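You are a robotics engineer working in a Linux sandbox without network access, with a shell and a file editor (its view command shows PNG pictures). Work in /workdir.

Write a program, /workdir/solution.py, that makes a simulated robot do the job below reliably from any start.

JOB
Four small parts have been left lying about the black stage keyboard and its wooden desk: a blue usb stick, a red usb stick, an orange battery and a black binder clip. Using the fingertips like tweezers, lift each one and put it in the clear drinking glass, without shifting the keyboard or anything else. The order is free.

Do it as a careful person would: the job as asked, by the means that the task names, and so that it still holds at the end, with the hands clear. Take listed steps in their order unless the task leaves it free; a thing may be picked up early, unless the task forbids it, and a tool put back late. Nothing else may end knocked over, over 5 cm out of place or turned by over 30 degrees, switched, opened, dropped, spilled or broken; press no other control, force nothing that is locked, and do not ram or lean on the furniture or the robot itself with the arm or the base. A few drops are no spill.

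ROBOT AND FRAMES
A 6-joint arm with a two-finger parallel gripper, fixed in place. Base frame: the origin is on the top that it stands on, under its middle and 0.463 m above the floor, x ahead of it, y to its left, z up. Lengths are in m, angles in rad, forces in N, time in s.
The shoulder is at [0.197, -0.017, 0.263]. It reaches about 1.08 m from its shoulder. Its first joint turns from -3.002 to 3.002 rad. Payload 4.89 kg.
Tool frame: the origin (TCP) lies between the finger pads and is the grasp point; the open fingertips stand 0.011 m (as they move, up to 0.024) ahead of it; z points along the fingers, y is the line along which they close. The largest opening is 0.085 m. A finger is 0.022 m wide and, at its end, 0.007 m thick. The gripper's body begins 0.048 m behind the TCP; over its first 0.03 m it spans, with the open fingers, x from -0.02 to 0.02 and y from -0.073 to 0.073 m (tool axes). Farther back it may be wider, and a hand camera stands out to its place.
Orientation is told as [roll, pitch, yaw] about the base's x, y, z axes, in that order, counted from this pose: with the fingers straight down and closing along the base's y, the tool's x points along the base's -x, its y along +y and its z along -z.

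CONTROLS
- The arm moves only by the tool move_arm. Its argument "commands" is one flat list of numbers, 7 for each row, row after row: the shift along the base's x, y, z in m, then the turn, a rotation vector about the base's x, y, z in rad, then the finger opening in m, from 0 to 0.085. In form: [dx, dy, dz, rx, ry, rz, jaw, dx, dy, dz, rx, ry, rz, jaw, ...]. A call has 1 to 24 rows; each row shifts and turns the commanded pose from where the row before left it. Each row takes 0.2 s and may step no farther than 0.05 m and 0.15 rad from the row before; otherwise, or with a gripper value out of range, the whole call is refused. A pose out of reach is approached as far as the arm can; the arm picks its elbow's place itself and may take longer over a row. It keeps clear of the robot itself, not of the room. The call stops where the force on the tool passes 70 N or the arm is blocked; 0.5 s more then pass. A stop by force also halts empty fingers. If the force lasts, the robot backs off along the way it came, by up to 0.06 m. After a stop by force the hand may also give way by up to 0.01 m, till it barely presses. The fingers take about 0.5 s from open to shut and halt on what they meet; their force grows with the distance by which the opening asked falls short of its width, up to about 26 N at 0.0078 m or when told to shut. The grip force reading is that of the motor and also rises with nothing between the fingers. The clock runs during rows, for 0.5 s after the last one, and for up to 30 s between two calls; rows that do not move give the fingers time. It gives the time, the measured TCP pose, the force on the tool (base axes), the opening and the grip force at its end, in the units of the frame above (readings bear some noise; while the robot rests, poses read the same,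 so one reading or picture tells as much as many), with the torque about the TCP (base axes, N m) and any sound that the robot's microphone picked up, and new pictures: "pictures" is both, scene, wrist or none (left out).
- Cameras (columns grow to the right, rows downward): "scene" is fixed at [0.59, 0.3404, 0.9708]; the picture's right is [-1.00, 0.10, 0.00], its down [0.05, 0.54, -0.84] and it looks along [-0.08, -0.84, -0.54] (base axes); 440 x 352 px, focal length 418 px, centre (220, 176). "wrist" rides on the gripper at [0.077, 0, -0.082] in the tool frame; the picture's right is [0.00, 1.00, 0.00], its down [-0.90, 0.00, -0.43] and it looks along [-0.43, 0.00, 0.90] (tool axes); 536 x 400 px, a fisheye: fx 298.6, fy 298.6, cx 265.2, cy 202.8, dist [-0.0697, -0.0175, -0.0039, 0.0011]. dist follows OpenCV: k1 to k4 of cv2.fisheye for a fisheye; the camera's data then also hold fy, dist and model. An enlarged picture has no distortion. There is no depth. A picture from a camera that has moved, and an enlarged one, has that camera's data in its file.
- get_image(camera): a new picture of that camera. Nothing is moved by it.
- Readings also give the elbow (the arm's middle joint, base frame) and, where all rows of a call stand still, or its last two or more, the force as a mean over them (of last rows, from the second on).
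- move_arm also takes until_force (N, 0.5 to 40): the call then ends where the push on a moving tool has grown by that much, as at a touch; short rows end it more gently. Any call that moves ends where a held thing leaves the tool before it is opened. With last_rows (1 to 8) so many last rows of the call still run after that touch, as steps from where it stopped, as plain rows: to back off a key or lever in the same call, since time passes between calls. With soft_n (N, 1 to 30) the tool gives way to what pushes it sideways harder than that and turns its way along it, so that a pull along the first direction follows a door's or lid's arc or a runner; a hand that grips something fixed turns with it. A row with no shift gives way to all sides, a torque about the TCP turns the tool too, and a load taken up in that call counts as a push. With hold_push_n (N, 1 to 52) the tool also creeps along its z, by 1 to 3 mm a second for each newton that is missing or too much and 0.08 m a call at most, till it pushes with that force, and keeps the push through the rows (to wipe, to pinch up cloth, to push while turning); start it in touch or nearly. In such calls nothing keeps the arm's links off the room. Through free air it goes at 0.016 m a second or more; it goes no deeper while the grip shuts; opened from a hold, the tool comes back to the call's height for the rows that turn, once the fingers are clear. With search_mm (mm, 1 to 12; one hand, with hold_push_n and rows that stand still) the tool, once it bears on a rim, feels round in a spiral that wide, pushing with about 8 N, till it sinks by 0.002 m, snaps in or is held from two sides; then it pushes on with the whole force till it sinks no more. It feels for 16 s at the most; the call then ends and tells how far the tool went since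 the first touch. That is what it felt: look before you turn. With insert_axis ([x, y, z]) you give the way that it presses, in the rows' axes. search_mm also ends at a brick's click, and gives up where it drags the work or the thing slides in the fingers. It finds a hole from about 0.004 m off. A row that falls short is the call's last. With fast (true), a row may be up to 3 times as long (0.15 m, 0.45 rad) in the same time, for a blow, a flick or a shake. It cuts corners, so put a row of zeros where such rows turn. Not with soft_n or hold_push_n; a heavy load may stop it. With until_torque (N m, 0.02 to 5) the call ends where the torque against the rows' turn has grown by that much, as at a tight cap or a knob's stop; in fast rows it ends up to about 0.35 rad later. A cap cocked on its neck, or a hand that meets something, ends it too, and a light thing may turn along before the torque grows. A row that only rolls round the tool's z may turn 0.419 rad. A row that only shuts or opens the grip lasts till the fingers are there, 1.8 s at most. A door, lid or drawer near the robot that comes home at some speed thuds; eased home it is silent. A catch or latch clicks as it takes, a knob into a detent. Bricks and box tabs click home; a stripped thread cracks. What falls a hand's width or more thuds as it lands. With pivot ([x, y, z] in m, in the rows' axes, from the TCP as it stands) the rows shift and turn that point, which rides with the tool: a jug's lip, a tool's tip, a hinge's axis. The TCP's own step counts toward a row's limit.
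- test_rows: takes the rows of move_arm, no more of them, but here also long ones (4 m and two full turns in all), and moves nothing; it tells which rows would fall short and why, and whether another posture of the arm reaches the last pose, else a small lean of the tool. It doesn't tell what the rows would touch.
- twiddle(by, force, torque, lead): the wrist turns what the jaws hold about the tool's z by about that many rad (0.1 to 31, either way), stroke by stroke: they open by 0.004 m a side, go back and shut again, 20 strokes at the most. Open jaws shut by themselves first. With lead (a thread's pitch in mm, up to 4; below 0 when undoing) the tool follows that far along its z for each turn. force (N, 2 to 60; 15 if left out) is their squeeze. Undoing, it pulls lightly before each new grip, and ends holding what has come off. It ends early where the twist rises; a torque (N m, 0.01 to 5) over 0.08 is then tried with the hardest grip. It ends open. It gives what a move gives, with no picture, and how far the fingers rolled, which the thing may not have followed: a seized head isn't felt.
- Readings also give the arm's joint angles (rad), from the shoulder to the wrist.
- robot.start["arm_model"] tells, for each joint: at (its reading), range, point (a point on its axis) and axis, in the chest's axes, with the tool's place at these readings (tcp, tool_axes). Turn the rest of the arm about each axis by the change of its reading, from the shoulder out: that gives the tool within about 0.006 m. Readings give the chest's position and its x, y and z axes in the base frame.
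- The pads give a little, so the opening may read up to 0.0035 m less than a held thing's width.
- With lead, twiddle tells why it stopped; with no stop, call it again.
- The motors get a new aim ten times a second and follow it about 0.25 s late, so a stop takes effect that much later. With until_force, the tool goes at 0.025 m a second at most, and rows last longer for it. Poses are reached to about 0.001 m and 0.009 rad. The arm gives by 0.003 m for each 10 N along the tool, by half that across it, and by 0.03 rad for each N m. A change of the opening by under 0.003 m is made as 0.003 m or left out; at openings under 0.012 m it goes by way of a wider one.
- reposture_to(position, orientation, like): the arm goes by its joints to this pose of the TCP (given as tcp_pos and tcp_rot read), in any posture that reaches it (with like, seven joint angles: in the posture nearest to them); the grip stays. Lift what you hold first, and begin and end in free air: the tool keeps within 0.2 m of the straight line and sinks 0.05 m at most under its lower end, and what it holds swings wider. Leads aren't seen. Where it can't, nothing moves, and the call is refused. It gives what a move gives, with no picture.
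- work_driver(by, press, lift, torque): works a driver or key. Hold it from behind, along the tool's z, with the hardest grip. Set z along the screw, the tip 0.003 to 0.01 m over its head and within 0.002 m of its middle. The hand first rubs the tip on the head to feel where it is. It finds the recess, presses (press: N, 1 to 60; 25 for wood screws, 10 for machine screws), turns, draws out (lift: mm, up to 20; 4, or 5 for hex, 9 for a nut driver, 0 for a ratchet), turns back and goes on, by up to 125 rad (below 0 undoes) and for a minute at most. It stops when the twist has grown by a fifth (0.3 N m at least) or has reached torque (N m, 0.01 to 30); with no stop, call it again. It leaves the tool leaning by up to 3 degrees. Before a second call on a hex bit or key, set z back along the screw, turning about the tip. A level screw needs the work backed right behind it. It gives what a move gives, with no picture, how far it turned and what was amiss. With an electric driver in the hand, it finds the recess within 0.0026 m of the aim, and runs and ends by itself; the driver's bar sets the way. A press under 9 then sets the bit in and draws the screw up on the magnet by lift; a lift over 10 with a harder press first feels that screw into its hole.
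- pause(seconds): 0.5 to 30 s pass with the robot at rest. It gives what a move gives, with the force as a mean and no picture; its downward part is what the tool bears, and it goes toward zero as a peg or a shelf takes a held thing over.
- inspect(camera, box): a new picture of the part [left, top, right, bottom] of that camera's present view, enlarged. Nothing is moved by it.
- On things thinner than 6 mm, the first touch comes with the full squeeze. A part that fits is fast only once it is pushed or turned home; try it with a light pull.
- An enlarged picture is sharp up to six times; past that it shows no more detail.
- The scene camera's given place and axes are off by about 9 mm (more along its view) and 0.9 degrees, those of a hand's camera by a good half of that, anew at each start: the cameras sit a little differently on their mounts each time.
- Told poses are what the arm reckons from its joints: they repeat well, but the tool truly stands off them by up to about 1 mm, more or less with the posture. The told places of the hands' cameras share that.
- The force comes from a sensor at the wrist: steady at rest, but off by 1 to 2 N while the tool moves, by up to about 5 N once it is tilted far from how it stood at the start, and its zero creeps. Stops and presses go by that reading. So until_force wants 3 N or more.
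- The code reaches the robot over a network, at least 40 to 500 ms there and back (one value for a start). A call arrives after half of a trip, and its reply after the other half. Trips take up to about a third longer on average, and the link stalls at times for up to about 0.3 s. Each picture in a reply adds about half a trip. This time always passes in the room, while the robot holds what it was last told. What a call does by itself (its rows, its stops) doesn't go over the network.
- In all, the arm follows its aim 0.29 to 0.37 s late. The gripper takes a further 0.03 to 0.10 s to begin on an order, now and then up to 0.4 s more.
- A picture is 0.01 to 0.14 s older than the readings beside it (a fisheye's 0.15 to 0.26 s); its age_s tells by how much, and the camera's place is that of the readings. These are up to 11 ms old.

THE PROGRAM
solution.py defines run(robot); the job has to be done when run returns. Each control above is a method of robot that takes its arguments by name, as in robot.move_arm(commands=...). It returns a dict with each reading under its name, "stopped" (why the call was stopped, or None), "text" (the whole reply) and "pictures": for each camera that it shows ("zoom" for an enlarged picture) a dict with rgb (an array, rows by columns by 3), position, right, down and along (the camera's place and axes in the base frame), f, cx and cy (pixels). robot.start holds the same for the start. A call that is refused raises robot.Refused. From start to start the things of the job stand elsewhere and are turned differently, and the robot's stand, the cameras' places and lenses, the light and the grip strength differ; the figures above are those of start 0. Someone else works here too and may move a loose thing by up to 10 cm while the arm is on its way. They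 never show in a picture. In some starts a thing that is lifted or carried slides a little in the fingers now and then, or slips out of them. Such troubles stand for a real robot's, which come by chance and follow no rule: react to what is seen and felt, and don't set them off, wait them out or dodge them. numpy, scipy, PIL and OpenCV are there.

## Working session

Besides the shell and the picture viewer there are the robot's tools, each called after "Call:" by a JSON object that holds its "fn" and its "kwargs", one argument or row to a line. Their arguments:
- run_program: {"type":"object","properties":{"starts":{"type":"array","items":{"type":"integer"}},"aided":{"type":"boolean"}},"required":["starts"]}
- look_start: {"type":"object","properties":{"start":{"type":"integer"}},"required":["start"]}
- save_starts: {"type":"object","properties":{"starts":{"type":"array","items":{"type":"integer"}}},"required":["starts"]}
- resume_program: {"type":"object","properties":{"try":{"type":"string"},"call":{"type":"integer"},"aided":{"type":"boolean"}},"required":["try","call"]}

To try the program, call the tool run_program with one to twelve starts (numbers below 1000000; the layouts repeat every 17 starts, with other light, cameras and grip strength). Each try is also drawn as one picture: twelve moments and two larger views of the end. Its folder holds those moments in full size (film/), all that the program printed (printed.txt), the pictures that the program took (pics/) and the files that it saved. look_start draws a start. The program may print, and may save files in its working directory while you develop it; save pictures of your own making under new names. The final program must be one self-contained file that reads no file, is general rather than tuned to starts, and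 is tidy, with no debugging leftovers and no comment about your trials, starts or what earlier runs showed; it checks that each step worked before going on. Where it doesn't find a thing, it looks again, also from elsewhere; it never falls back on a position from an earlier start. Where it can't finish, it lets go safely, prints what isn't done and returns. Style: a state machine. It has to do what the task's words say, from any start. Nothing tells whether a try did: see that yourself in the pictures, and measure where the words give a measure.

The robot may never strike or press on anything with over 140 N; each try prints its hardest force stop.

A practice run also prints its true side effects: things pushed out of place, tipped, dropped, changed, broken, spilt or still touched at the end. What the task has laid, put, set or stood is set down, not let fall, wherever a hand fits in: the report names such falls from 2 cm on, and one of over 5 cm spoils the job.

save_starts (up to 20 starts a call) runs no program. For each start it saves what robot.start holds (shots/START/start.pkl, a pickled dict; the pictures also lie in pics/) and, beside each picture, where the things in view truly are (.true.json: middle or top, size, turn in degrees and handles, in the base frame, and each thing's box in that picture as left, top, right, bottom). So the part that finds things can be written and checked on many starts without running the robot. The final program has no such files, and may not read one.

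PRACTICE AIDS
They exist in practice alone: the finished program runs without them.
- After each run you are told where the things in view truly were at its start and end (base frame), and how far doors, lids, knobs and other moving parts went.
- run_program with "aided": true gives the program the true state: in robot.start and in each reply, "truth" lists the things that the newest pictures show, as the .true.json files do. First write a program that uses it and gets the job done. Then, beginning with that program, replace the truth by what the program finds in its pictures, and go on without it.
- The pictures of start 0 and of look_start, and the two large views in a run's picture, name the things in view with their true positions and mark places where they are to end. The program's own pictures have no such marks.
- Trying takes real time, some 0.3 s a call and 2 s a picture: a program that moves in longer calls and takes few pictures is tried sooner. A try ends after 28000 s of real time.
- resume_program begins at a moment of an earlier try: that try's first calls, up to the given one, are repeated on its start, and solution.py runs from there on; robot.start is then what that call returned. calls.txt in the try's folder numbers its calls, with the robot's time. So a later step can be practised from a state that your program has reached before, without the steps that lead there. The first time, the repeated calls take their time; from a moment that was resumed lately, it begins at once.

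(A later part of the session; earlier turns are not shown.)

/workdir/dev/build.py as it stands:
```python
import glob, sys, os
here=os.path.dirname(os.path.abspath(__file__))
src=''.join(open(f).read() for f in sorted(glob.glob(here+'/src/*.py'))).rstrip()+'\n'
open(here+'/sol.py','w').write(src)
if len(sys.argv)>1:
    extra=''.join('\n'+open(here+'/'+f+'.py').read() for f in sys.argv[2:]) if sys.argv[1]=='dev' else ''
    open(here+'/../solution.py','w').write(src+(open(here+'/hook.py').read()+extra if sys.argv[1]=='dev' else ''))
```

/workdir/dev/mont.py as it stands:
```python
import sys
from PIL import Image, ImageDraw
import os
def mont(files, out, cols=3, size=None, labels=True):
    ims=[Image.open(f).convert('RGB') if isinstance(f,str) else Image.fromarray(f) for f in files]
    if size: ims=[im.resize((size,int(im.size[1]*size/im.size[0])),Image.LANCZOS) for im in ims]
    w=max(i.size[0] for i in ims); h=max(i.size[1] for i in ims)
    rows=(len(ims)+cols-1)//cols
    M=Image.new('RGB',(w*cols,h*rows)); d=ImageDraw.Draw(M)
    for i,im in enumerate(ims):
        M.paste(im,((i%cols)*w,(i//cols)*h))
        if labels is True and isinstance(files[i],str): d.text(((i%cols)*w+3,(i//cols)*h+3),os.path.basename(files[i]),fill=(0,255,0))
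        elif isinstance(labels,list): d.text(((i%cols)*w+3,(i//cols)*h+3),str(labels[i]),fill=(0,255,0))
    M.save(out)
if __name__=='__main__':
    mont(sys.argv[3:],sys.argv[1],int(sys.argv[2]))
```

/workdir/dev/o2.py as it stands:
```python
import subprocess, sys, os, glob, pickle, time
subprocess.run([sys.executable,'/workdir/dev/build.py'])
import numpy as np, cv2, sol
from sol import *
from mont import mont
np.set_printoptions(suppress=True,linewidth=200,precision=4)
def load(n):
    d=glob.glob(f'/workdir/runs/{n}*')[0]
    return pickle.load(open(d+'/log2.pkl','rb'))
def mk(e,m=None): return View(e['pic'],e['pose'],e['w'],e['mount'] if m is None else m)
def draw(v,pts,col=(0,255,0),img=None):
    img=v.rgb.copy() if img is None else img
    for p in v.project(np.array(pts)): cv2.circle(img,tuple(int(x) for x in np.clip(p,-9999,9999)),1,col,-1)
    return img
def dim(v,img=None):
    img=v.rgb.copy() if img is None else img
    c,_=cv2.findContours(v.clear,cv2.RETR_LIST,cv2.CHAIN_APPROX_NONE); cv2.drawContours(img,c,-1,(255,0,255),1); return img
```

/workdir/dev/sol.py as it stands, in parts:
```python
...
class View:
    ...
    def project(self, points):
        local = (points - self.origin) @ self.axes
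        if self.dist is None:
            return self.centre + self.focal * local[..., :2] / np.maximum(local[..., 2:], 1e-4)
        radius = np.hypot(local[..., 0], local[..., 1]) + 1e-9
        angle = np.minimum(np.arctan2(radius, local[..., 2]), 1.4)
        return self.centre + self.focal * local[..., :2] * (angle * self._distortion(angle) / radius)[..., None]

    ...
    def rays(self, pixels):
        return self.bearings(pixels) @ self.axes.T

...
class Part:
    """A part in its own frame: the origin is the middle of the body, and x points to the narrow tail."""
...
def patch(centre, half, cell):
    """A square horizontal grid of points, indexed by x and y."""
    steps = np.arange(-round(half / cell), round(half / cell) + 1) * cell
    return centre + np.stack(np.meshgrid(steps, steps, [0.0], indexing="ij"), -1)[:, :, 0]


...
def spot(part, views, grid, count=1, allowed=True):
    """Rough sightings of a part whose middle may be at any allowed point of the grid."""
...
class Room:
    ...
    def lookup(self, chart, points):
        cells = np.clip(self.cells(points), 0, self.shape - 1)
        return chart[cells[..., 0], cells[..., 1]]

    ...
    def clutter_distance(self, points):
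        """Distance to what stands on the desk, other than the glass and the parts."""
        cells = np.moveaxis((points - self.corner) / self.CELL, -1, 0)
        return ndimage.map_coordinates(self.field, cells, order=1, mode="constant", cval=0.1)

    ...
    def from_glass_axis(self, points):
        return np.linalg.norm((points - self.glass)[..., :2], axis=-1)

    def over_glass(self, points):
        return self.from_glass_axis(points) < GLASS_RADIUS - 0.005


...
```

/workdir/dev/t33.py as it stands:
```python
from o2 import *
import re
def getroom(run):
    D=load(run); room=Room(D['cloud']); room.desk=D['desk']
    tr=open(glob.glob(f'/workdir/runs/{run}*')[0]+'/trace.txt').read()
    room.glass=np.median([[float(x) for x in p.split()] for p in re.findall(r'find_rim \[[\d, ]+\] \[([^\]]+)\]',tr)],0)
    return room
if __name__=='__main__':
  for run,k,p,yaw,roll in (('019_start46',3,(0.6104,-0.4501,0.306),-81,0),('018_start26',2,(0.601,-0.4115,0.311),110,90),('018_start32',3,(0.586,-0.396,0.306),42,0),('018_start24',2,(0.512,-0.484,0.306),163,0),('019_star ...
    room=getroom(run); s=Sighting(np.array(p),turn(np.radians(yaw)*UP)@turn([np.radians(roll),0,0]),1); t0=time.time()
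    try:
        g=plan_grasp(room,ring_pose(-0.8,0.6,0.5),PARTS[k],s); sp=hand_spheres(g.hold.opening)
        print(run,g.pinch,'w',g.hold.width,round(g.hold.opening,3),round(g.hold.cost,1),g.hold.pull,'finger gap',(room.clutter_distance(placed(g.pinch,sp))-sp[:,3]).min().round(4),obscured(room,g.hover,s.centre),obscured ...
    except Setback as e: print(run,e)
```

View /workdir/pics/a.png

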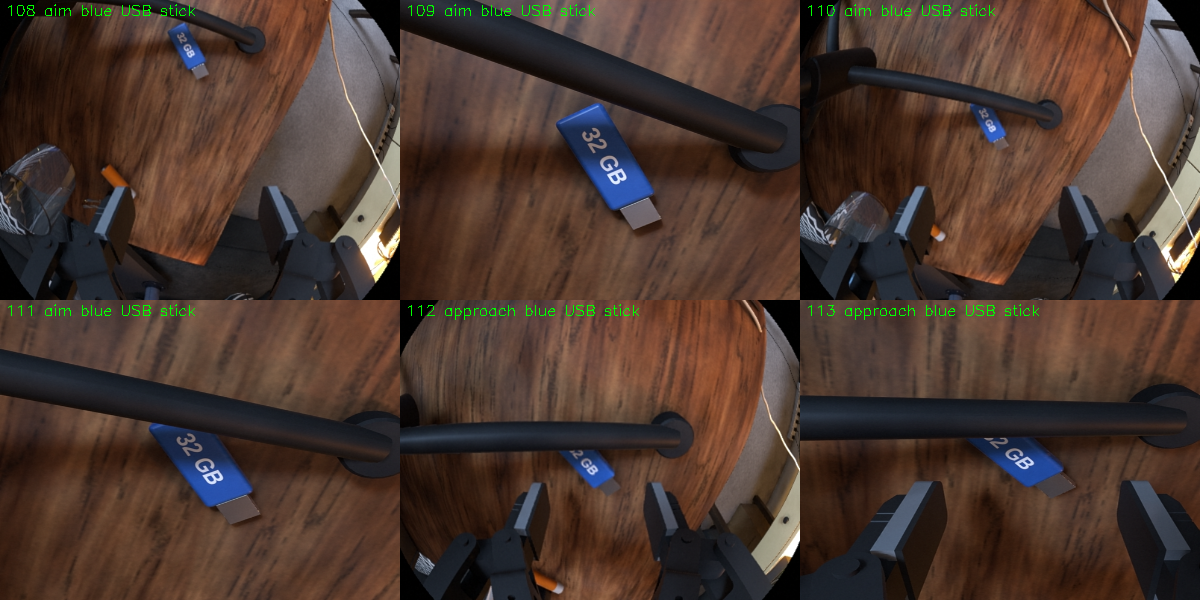

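```bash
cd /workdir/dev; cat > t44.py <<'E'
import glob,re,os,numpy as np
n=0;S=0
for f in sorted(glob.glob('/workdir/runs/0[12]*/trace.txt')):
    L=open(f).read().split('\n'); 
    if any('INJECT' in l for l in L) or not any('== carry' in l for l in L): continue
    n+=1; k=0
    for i,l in enumerate(L):
        if '== pinch' in l: p=l
        if 'EXC' in l and 'slipped' in l:
            st=[x for x in L[:i] if '==' in x][-1].split()[4]
            a=np.array([float(x) for x in p.split('[')[2].split(']')[0].split()]); b=np.array([float(x) for x in L[i+1].split('[')[2].split(']')[0].split()])
            g=[x for x in L[:i] if 'find_rim' in x and 'None' not in x][-1]; g=np.array([float(x) for x in g.split('[')[3].split(']')[0].split()])
            print(f.split('/')[3],st,l.split("the ")[1][:10],'from pinch xy %.3f z %.3f'%(np.hypot(*(b-a)[:2]),(b-a)[2]),'to glass %.3f'%np.hypot(*(b[:2]-g[:2])),'dt %.1f'%(float(l[1:].split()[0])-float(p[1:].split()[0]))); k=1
    S+=k
print(n,S)
E
python t44.py
```

```text
010_start6 carry battery sl from pinch xy 0.105 z -0.004 to glass 0.164 dt 18.0
010_start6 carry battery sl from pinch xy 0.174 z 0.002 to glass 0.062 dt 16.8
010_start6 pinch battery sl from pinch xy 0.006 z -0.018 to glass 0.106 dt 13.3
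015_start25 pinch battery sl from pinch xy 0.001 z -0.001 to glass 0.166 dt 13.2
015_start25 insert red USB st from pinch xy 0.457 z -0.099 to glass 0.003 dt 23.9
015_start28 carry red USB st from pinch xy 0.418 z -0.032 to glass 0.018 dt 16.7
019_start41 carry blue USB s from pinch xy 0.170 z -0.024 to glass 0.092 dt 12.8
019_start43 carry red USB st from pinch xy 0.283 z 0.008 to glass 0.214 dt 16.8
019_start43 pinch red USB st from pinch xy 0.000 z -0.003 to glass 0.192 dt 16.4
019_start46 carry red USB st from pinch xy 0.315 z 0.001 to glass 0.101 dt 16.3
021_start56 pinch binder cli from pinch xy 0.001 z 0.099 to glass 0.214 dt 6.0
021_start56 pinch blue USB s from pinch xy 0.005 z 0.044 to glass 0.230 dt 5.3
021_start57 pinch binder cli from pinch xy 0.001 z 0.100 to glass 0.184 dt 7.0
021_start57 pinch binder cli from pinch xy 0.001 z 0.085 to glass 0.188 dt 6.6
026_start81 insert red USB st from pinch xy 0.359 z -0.054 to glass 0.002 dt 20.9
67 9
```

```bash
cd /workdir/dev; for r in 104 101; do grep -B7 "== tick_off" ../runs/027_start$r/trace.txt | tail -8 | cut -c1-200; done; grep -A12 "INJECT" ../runs/027_start107/trace.txt | grep "INJECT\|truth" | cut -c1-200;  grep -A12 "INJECT" ../runs/027_start103/trace.txt | grep "INJECT\|truth" | head -2| cut -c1-200; grep -A12 "INJECT" ../runs/027_start101/trace.txt | grep "INJECT\|truth" | head -2| cut -c1-200
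```

```text
[849.1 c416 r1074] == search blue USB stick [ 0.7433 -0.2305  0.5228 -0.0023 -0.753   1.906 ] w 0.012
[849.1 c416 r1074]    truth [('usb stick', [0.585, -0.367, 0.306], 175.0, 90), ('drinking ', [0.528, -0.385, 0.345], 15.0, 0), ('usb stick', [0.531, -0.39, 0.326], 154.0, 80)]
[849.1 c416 r1074] == review blue USB stick [ 0.7433 -0.2305  0.5228 -0.0023 -0.753   1.906 ] w 0.012
[849.1 c416 r1074]    plan_view  [ 0.5164 -0.3674  0.4568  0.1768 -0.1768  1.2313] 0.0s
[849.1 c416 r1074]    plan_route  [ 0.6325 -0.2973  0.5079 -0.0034 -0.5245  1.6715] [ 0.6031 -0.3107  0.5019  0.0414 -0.3779  1.4314] 0.2s
[854.5 c418 r1079]    find_rim [205] [ 0.5277 -0.384   0.3871] 0.2s
[854.5 c419 r1080]    spot [206] ([ 0.5633 -0.3808  0.3281] [ 0.  0. 84.] 0.10) 0.1s
[854.5 c419 r1080] == tick_off blue USB stick [ 0.5157 -0.3677  0.4564  0.1749 -0.1811  1.2291] w 0.012
[927.5 c592 r1360]    spot [284] ([ 0.4383 -0.7097  0.3099] [   0.     0.  -140.4] 0.33) ([ 0.4993 -0.7807  0.3099] [   0.     0.  -135.6] 0.24) ([ 0.4683 -0.7497  0.3099] [   0.     0.  -140.4] 0.21)
[927.5 c592 r1360] == search binder clip [ 0.4017 -0.6391  0.4436 -0.002  -0.7547 -3.8336] w 0.062
[927.5 c592 r1360]    truth [('drinking ', [0.491, -0.428, 0.345], -28.0, 0), ('binder cl', [0.432, -0.453, 0.318], 79.0, 90)]
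[927.5 c592 r1360] == review binder clip [ 0.4017 -0.6391  0.4436 -0.002  -0.7547 -3.8336] w 0.062
[927.5 c592 r1360]    plan_view  [ 0.4028 -0.4793  0.4305  0.3536 -0.3536 -2.9801] 0.0s
[932.6 c594 r1365]    find_rim [285] [ 0.4924 -0.4281  0.3864] 0.2s
[932.6 c595 r1366]    spot [286] ([ 0.5021 -0.4397  0.3209] [ 0.   0.  -0.9] 0.41) 0.6s
[932.6 c595 r1366] == tick_off binder clip [ 0.4028 -0.4794  0.4304  0.3538 -0.3461 -2.978 ] w 0.062
[122.9 c59 r292]    INJECT drop at [0.4304, -0.554, 0.4257]
[130.1 c61 r296]    truth [('drinking ', [0.489, -0.473, 0.345], -143.0, 0), ('binder cl', [0.382, -0.58, 0.31], 96.0, 0)]
[160.5 c83 r341]    INJECT drop at [0.4714, -0.5095, 0.4254]
[167.5 c85 r345]    truth [('drinking ', [0.507, -0.536, 0.345], -146.0, 0), ('binder cl', [0.429, -0.539, 0.31], 88.0, 0)]
[242.3 c131 r438]    INJECT drop at [0.4491, -0.6188, 0.432]
[252.5 c133 r443]    truth [('drinking ', [0.507, -0.536, 0.345], -146.0, 0), ('rechargea', [0.458, -0.629, 0.309], -136.0, 9)]
[279.7 c155 r483]    INJECT drop at [0.4626, -0.6026, 0.4348]
[290.1 c157 r489]    truth [('drinking ', [0.507, -0.536, 0.345], -146.0, 0), ('rechargea', [0.481, -0.608, 0.309], -85.0, 171)]
[369.1 c207 r581]    INJECT drop at [0.4961, -0.5361, 0.4339]
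[379.2 c209 r588]    truth [('usb stick', [0.54, -0.334, -0.454], -69.0, 90), ('drinking ', [0.507, -0.536, 0.345], -146.0, 0), ('usb stick', [0.79, -0.264, 0.401], 131.0, 90)]
[500.4 c294 r747]    INJECT drop at [0.5091, -0.4724, 0.44]
[510.9 c296 r751]    truth [('usb stick', [0.54, -0.334, -0.454], -69.0, 90), ('drinking ', [0.507, -0.536, 0.345], -146.0, 0), ('usb stick', [0.585, -0.479, 0.311], -48.0, 90)]
[583.4 c344 r847]    INJECT drop at [0.5042, -0.5408, 0.4345]
[592.7 c346 r853]    truth [('usb stick', [0.54, -0.334, -0.454], -69.0, 90), ('drinking ', [0.507, -0.536, 0.345], -146.0, 0), ('usb stick', [0.497, -0.535, 0.327], -37.0, 78)]
[127.7 c61 r290]    INJECT drop at [0.4518, -0.4319, 0.4292]
[135.1 c63 r294]    truth [('drinking ', [0.455, -0.429, 0.345], -51.0, 0), ('binder cl', [0.492, -0.552, 0.327], -27.0, 97)]
[126.1 c61 r295]    INJECT drop at [0.4408, -0.4591, 0.4295]
[132.8 c63 r299]    truth [('drinking ', [0.491, -0.428, 0.345], -28.0, 0), ('binder cl', [0.424, -0.473, 0.318], -126.0, 90)]
```

```bash
cd /workdir/dev; cat > t45.py <<'E'
from o2 import *
ims=[]
for run,p,lo,hi in (('027_start101',(0.424,-0.473,0.318),61,100),('027_start103',(0.492,-0.552,0.322),61,104),('027_start103',(0.492,-0.552,0.322),360,500)):
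    L=load(run)['log']; k=0
    for n,e in enumerate(L):
        if not lo<e['call']<hi or e['pic'].get('dist') is not None: continue
        v=mk(e); q=v.project(np.array(p)); r=0.045*v.focal[0]/np.linalg.norm(p-v.origin)
        if (q>r/3).all() and (q<v.size-r/3).all() and k<5:
            M=np.array([[120/r,0,120-q[0]*120/r],[0,120/r,120-q[1]*120/r]]); im=cv2.warpAffine(v.rgb,M,(240,240),flags=cv2.INTER_CUBIC)
            cv2.putText(im,f"{run[-3:]} {n} {e['tag'][:6]}",(5,15),0,.5,(0,255,0),1); ims.append(im); k+=1
while len(ims)%5: ims.append(ims[0]*0)
cv2.imwrite('/workdir/pics/a.png',np.vstack([np.hstack(ims[i:i+5]) for i in range(0,len(ims),5)])[...,::-1])
E
python t45.py; cat t38.py | head -40
```

```text
from o2 import *
ST=mirrored([(-0.003,0,.0075),(-0.003,.016,.0075),(.013,.016,.0075),(.013,0,.0075)],[(.005,.006,.0145),(.005,.014,.0145)],[(.005,0,.0425),(.005,.005,.0425)])
S=Part("s",(0.024, 0.032, 0.017), (0.028, 0.013), 0.005, ST)
for run in sys.argv[1:]:
    D=load(run); L=D['log']; room=Room(D['cloud']); desk=D['desk']; print(run); prev=None
    for n,e in enumerate(L):
        if e['pic'].get('dist') is not None or 'clip' not in e['tag']: continue
        v=mk(e); tag=e['tag'].split()[0]; ray=v.rays(v.size/2); c=v.origin+ray*(desk+0.0085-v.origin[2])/ray[2]
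        tr=[t for t in (e['truth'] or []) if 'clip' in t['name']]; tr=np.array(tr[0]['centre']) if tr else np.zeros(3)
        vs=[v]; half,cell=0.18,0.001
        if tag=='aim':
            if prev is None or prev[0]!=n-2: prev=(n,v); continue
            vs=[prev[1],v]; prev=None; half,cell=0.07,0.0008
        if tag in('review','confirm'): c=v.origin+ray*(desk+0.0195-v.origin[2])/ray[2]; half,cell=0.06,0.0008
        g=patch(c,half,cell); al=room.lookup(room.work,g)&(room.lookup(room.heights,g)<desk+0.03) if tag=='search' else np.linalg.norm(g-c,axis=-1)<(0.036 if half==0.06 else 1)
        out=[]
        for P in (PARTS[0],S):
            s=spot(P,vs,g,1,al)[0]; x=fit_outline(P.outline,vs,s,np.arange(-4,4.1,.5)).score if tag=='aim' else 0
            out.append(f"{s.score:.2f}{'/%.2f'%x if x else ''}{'*' if np.linalg.norm((s.centre-tr)[:2])<0.025 else ' '}")
        print(f'{n}{tag[:2]}:',*out,end=' | ',flush=True)
    print()
```

View /workdir/pics/a.png

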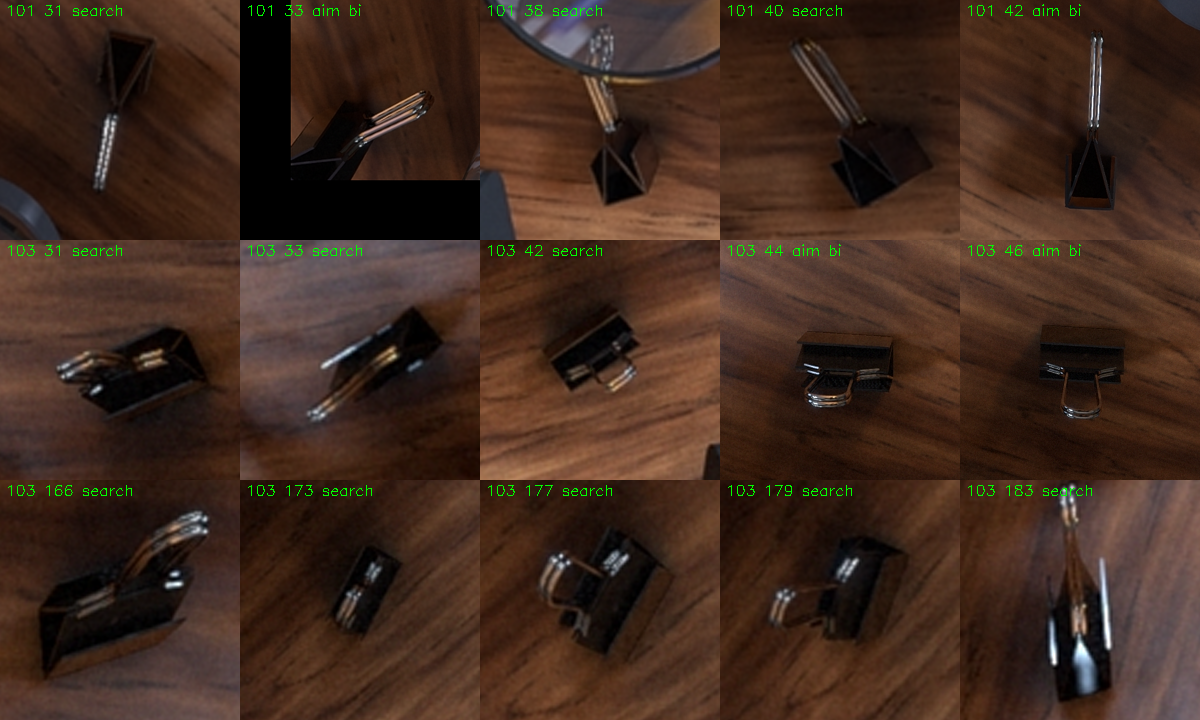

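```bash
cd /workdir/dev; cat > t46.py <<'E'
from o2 import *
from multiprocessing import Pool
from t33 import getroom
def blackness(r,g,b): return 5.5-np.log(r+10)
S=Part("s",(0.026, 0.017, 0.028), (0.028, 0.004), 0.0, [], blackness)
def one(run):
    D=load(run); L=D['log']; room=getroom(run); desk=D['desk']; out=[]
    for n,e in enumerate(L):
        if e['pic'].get('dist') is not None or not e['tag'].startswith('search'): continue
        v=mk(e); ray=v.rays(v.size/2); c=v.origin+ray*(desk+0.014-v.origin[2])/ray[2]
        tr=[t for t in (e['truth'] or []) if 'clip' in t['name']]
        gl=[t for t in (e['truth'] or []) if 'glass' in t['name']]
        if gl: room.glass=np.r_[gl[0]['centre'][:2],room.glass[2]]
        g=patch(c,0.18,0.002); al=(room.lookup(room.inland,g)>0.0)&room.lookup(room.work,g)&(room.lookup(room.heights,g)<desk+0.03)&~room.over_glass(g)
        line=g[:,:,None]+(v.origin-g)[:,:,None]*np.linspace(0.02,0.9,40)[:,None]
        al&=room.clutter_distance(line).min(-1)>0.006
        q=v.project(g); al&=(q>25).all(-1)&(q<v.size-25).all(-1)
        for s in spot(S,[v],g,2,al):
            d=np.linalg.norm((s.centre-tr[0]['centre'])[:2]) if tr else 9
            if s.score>0.1: out.append((run[-3:],n,round(float(s.score),2),round(float(d),3),tr[0].get('tilt') if tr else None,round(float(-ray[2]),2),s.centre[:2].round(3),round(float(room.from_glass_axis(s.centre)),3)))
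    return out
if __name__=='__main__':
    runs=[os.path.basename(d) for d in sorted(glob.glob('/workdir/runs/027*')+glob.glob('/workdir/runs/022*'))]
    with Pool(2) as p: R=sum(p.map(one,runs,1),[])
    pickle.dump(R,open('/tmp/t46.pkl','wb'))
    T=[r for r in R if r[3]<0.025 and r[4]>45]; F=[r for r in R if r[3]>=0.035]
    print('standing',[(r[0],r[1],r[2],r[3],r[5]) for r in T])
    print('flat',sorted(r[2] for r in R if r[3]<0.025 and r[4]<=45))
    print(len(F)); 
    for r in sorted(F,key=lambda r:-r[2])[:25]: print(r)
E
time python t46.py
```

```text
standing [('t35', 84, 0.45, 0.017, 1.0), ('t35', 86, 0.35, 0.02, 1.0), ('t36', 48, 0.3, 0.021, 0.89), ('t39', 80, 0.27, 0.019, 1.0), ('t39', 90, 0.6, 0.008, 1.0), ('t39', 92, 0.59, 0.01, 1.0), ('t39', 98, 0.34, 0.005, 0.98), ('t39', 102, 0.47, 0.007, 1.0), ('t39', 104, 0.5, 0.008, 0.98), ('t39', 106, 0.42, 0.005, 0.98), ('t39', 108, 0.53, 0.012, 0.74), ('t39', 124, 0.34, 0.018, 0.76), ('t39', 126, 0.6, 0.008, 0.77), ('t39', 134, 0.45, 0.015, 0.77), ('t39', 140, 0.42, 0.011, 0.77), ('t39', 142, 0.53, 0.014, 0.77), ('t39', 144, 0.58, 0.016, 0.74), ('t39', 150, 0.49, 0.022, 0.86), ('t39', 150, 0.29, 0.007, 0.86), ('t39', 154, 0.8, 0.016, 0.69), ('t39', 162, 0.46, 0.01, 0.77), ('t39', 164, 0.49, 0.023, 0.86), ('t39', 166, 0.59, 0.011, 0.86), ('t39', 168, 0.5, 0.017, 0.74), ('101', 31, 0.62, 0.015, 1.0), ('101', 38, 0.76, 0.017, 0.98), ('101', 40, 0.75, 0.013, 1.0), ('101', 47, 0.55, 0.013, 1.0), ('101', 49, 0.24, 0.021, 0.9), ('101', 61, 0.45, 0.017, 1.0), ('101', 107, 0.5, 0.013, 1.0), ('101', 151, 0.41, 0.017, 1.0), ('101', 171, 0.42, 0.017, 0.78), ('101', 192, 0.65, 0.016, 1.0), ('101', 245, 0.7, 0.015, 0.85), ('101', 252, 0.59, 0.01, 0.85), ('101', 259, 0.53, 0.017, 0.85), ('101', 259, 0.5, 0.019, 0.85), ('101',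 266, 0.58, 0.009, 0.72), ('103', 31, 0.48, 0.01, 1.0), ('103', 33, 0.46, 0.017, 1.0), ('103', 35, 0.3, 0.023, 1.0), ('103', 42, 0.66, 0.006, 0.98), ('103', 49, 0.52, 0.005, 1.0), ('103', 51, 0.52, 0.007, 0.98), ('103', 63, 0.54, 0.005, 1.0), ('103', 74, 0.47, 0.003, 1.0), ('103', 95, 0.64, 0.01, 1.0), ('103', 106, 0.54, 0.011, 1.0), ('103', 166, 0.48, 0.007, 1.0), ('103', 173, 0.37, 0.012, 0.98), ('103', 177, 0.58, 0.006, 1.0), ('103', 179, 0.36, 0.006, 0.98), ('103', 185, 0.73, 0.018, 0.84), ('103', 194, 0.56, 0.009, 0.86), ('103', 196, 0.4, 0.013, 0.85), ('103', 200, 0.66, 0.016, 0.85), ('103', 221, 0.48, 0.005, 0.78), ('103', 225, 0.35, 0.005, 0.78), ('103', 227, 0.43, 0.008, 0.78), ('103', 238, 0.67, 0.019, 0.78), ('103', 242, 0.38, 0.02, 0.7), ('103', 244, 0.64, 0.014, 0.76), ('103', 246, 0.46, 0.024, 0.85), ('103', 248, 0.65, 0.017, 0.77), ('103', 250, 0.63, 0.006, 0.87), ('103', 254, 0.34, 0.015, 0.84), ('103', 256, 0.58, 0.004, 0.88)]
flat [0.22, 0.25, 0.27, 0.27, 0.33, 0.47, 0.56]
389
('100', 223, 0.9, 0.335, 0, 0.78, array([ 0.503, -0.677]), 0.334)
('t39', 154, 0.87, 0.16, 97, 0.69, array([ 0.515, -0.742]), 0.27)
('102', 51, 0.87, 0.177, 0, 1.0, array([ 0.3 , -0.48]), 0.171)
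('102', 62, 0.86, 0.221, 0, 1.0, array([ 0.509, -0.681]), 0.222)
('102', 51, 0.85, 0.152, 0, 1.0, array([ 0.324, -0.47 ]), 0.146)
('102', 31, 0.84, 0.2, 0, 1.0, array([ 0.504, -0.676]), 0.217)
('100', 216, 0.83, 0.332, 0, 0.78, array([ 0.509, -0.675]), 0.331)
('104', 73, 0.81, 0.29, 166, 1.0, array([ 0.51 , -0.683]), 0.299)
('t39', 162, 0.8, 0.168, 97, 0.77, array([ 0.509, -0.75 ]), 0.277)
('103', 244, 0.79, 0.125, 97, 0.76, array([ 0.509, -0.678]), 0.255)
('103', 177, 0.77, 0.199, 97, 1.0, array([ 0.296, -0.584]), 0.222)
('103', 248, 0.77, 0.123, 97, 0.77, array([ 0.501, -0.677]), 0.252)
('107', 108, 0.77, 0.224, 0, 0.89, array([ 0.511, -0.754]), 0.218)
('101', 252, 0.72, 0.067, 90, 0.85, array([ 0.407, -0.391]), 0.092)
('107', 216, 0.71, 0.224, 0, 0.85, array([ 0.509, -0.754]), 0.218)
('103', 250, 0.7, 0.131, 97, 0.87, array([ 0.512, -0.684]), 0.261)
('104', 183, 0.7, 0.284, 166, 0.76, array([ 0.501, -0.676]), 0.292)
('104', 188, 0.7, 0.292, 166, 0.84, array([ 0.494, -0.684]), 0.301)
('100', 223, 0.69, 0.333, 0, 0.78, array([ 0.385, -0.643]), 0.335)
('104', 190, 0.68, 0.29, 166, 0.68, array([ 0.51 , -0.683]), 0.298)
('t39', 126, 0.67, 0.16, 97, 0.77, array([ 0.505, -0.741]), 0.269)
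('103', 200, 0.67, 0.134, 97, 0.85, array([ 0.498, -0.688]), 0.263)
('100', 231, 0.66, 0.337, 0, 0.78, array([ 0.506, -0.68 ]), 0.336)
('106', 31, 0.66, 0.278, 1, 1.0, array([ 0.464, -0.326]), 0.045)
('t39', 134, 0.64, 0.181, 97, 0.77, array([ 0.494, -0.76 ]), 0.287)
real	0m39.411s
user	1m5.120s
sys	0m2.584s
```

```bash
cd /workdir/dev; ls; ls src; wc -l src/*.py; cat src/a_head.py
```

```text
base.py
build.py
cliponly.py
data.py
ed.py
forcedrag.py
gather1.py
gather2.py
hook.py
inject.py
kin.py
mont.py
o2.py
off.py
prep.py
probe.py
sol.py
src
src_015
src_018
src_021
src_023
src_025
story.py
summ.py
t1.py
t10.py
t11.py
t12.py
t13.py
t14.py
t15.py
t16.py
t17.py
t18.py
t19.py
t2.py
t20.py
t21.py
t22.py
t23.py
t24.py
t25.py
t26.py
t27.py
t28.py
t29.py
t3.py
t30.py
t31.py
t32.py
t33.py
t34.py
t35.py
t36.py
t37.py
t38.py
t38b.py
t39.py
t4.py
t40.py
t41.py
t42.py
t43.py
t44.py
t45.py
t46.py
t5.py
t6.py
t7.py
t8.py
t9.py
vis.py
a_head.py
b_view.py
c_find.py
d_room.py
e_job.py
  108 src/a_head.py
  195 src/b_view.py
  310 src/c_find.py
  401 src/d_room.py
  529 src/e_job.py
 1543 total
"""Pick two USB sticks, a battery and a binder clip off a keyboard and its desk and put them in a glass.

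The hand camera surveys the place from many sides. Those pictures calibrate the camera and give a point
cloud, against which every motion is planned. Each part is then measured from close by, pinched, carried
and let go as deep in the glass as the hand fits. The class Job at the end is the state machine.

A pose is [x, y, z, lean about x, lean about y, yaw]: the downward tool, turned by yaw and then leaned.
"""
from dataclasses import dataclass
from itertools import product

import cv2
import numpy as np
from scipy import ndimage
from scipy.optimize import least_squares
from scipy.sparse import coo_matrix
from scipy.sparse.csgraph import connected_components
from scipy.spatial.transform import Rotation

UP = np.array([0.0, 0.0, 1.0])
TOOL_DOWN = np.diag([-1.0, 1.0, -1.0])
JAW_OPEN = 0.085
CAMERA_IN_TOOL = np.array([0.077, 0.0, -0.082])
TOOL_Z_IN_CAMERA = np.array([0.0, -0.431, 0.902])

GLASS_HEIGHT = 0.085
GLASS_RADIUS = 0.0408
GLASS_WALL = 0.0024
GLASS_TAPER = 0.08
GLASS_FLOOR = 0.011

POST_SWING = -1.8       # beyond this angle of the first joint the arm meets the post on its base
POST_HEAD = np.array([-0.08, -0.22, 0.97])
SURVEY_HEIGHT = 0.66    # until the room is mapped the hand stays up here, above everything on the desk
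RELEASE_PLAY = 0.004    # by how much the fingers open inside the glass
BLOCKED = 50.0          # the cost of a pose that can't be taken
SENSELESS = (ValueError, IndexError, ArithmeticError, cv2.error)    # raised by fits to pictures that show too little


class Setback(Exception):
    """A step didn't work out; the job goes on another way, shunning the pose that may be to blame."""

    def __init__(self, reason, pose=None):
        super().__init__(reason)
        self.pose = pose


# ---------------------------------------------------------------- geometry

def turn(vector):
    """Rotation matrix (or matrices) of a rotation vector."""
    return Rotation.from_rotvec(vector).as_matrix()


def unit(vectors):
    return vectors / np.linalg.norm(vectors, axis=-1, keepdims=True)


def wrap(angle, period=2 * np.pi):
    return (angle + period / 2) % period - period / 2


def heading(vector):
    return np.arctan2(vector[..., 1], vector[..., 0])


def level(angle):
    """Horizontal unit vector(s) with that heading."""
    return np.stack([np.cos(angle), np.sin(angle), np.zeros_like(angle)], -1)


def tool_axes(poses):
    flat = np.reshape(poses, (-1, 6))
    axes = turn(np.c_[flat[:, 3:5], np.zeros(len(flat))]) @ turn(flat[:, 5:] * UP) @ TOOL_DOWN
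    return axes.reshape(np.shape(poses)[:-1] + (3, 3))


def pose_of(position, axes):
    """The pose(s) with these tool axes; the yaw lies within half a turn of zero."""
    lean = np.cross(UP, -axes[..., 2]) / np.sinc(np.arccos(np.clip(-axes[..., 2:, 2], -1, 1)) / np.pi)
    yaw = heading(-(turn(-lean) @ axes)[..., 0])
    return np.concatenate([position, lean[..., :2], yaw[..., None]], -1)


def placed(poses, points):
    """Points of the tool frame in the base frame, for each pose."""
    return poses[..., None, :3] + points[:, :3] @ np.swapaxes(tool_axes(poses), -1, -2)


def shifted(pose, shift):
    return pose + np.concatenate([shift, np.zeros_like(shift)], -1)


def along(polyline, spacing):
    """Evenly spaced points on a polyline, each with its tangent."""
    points, tangents = [], []
    for a, b in zip(np.array(polyline[:-1], float), np.array(polyline[1:], float)):
        count = max(1, round(np.linalg.norm(b - a) / spacing))
        points += [a + (b - a) * (k + 0.5) / count for k in range(count)]
        tangents += [unit(b - a)] * count
    return np.array(points), np.array(tangents)


def tip_reach(jaw):
    """How far the fingertips stand ahead of the TCP at an opening."""
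    return 0.0104 + np.sqrt(0.05715 ** 2 - (0.0376 - (JAW_OPEN - jaw) / 2) ** 2) - 0.04304
```

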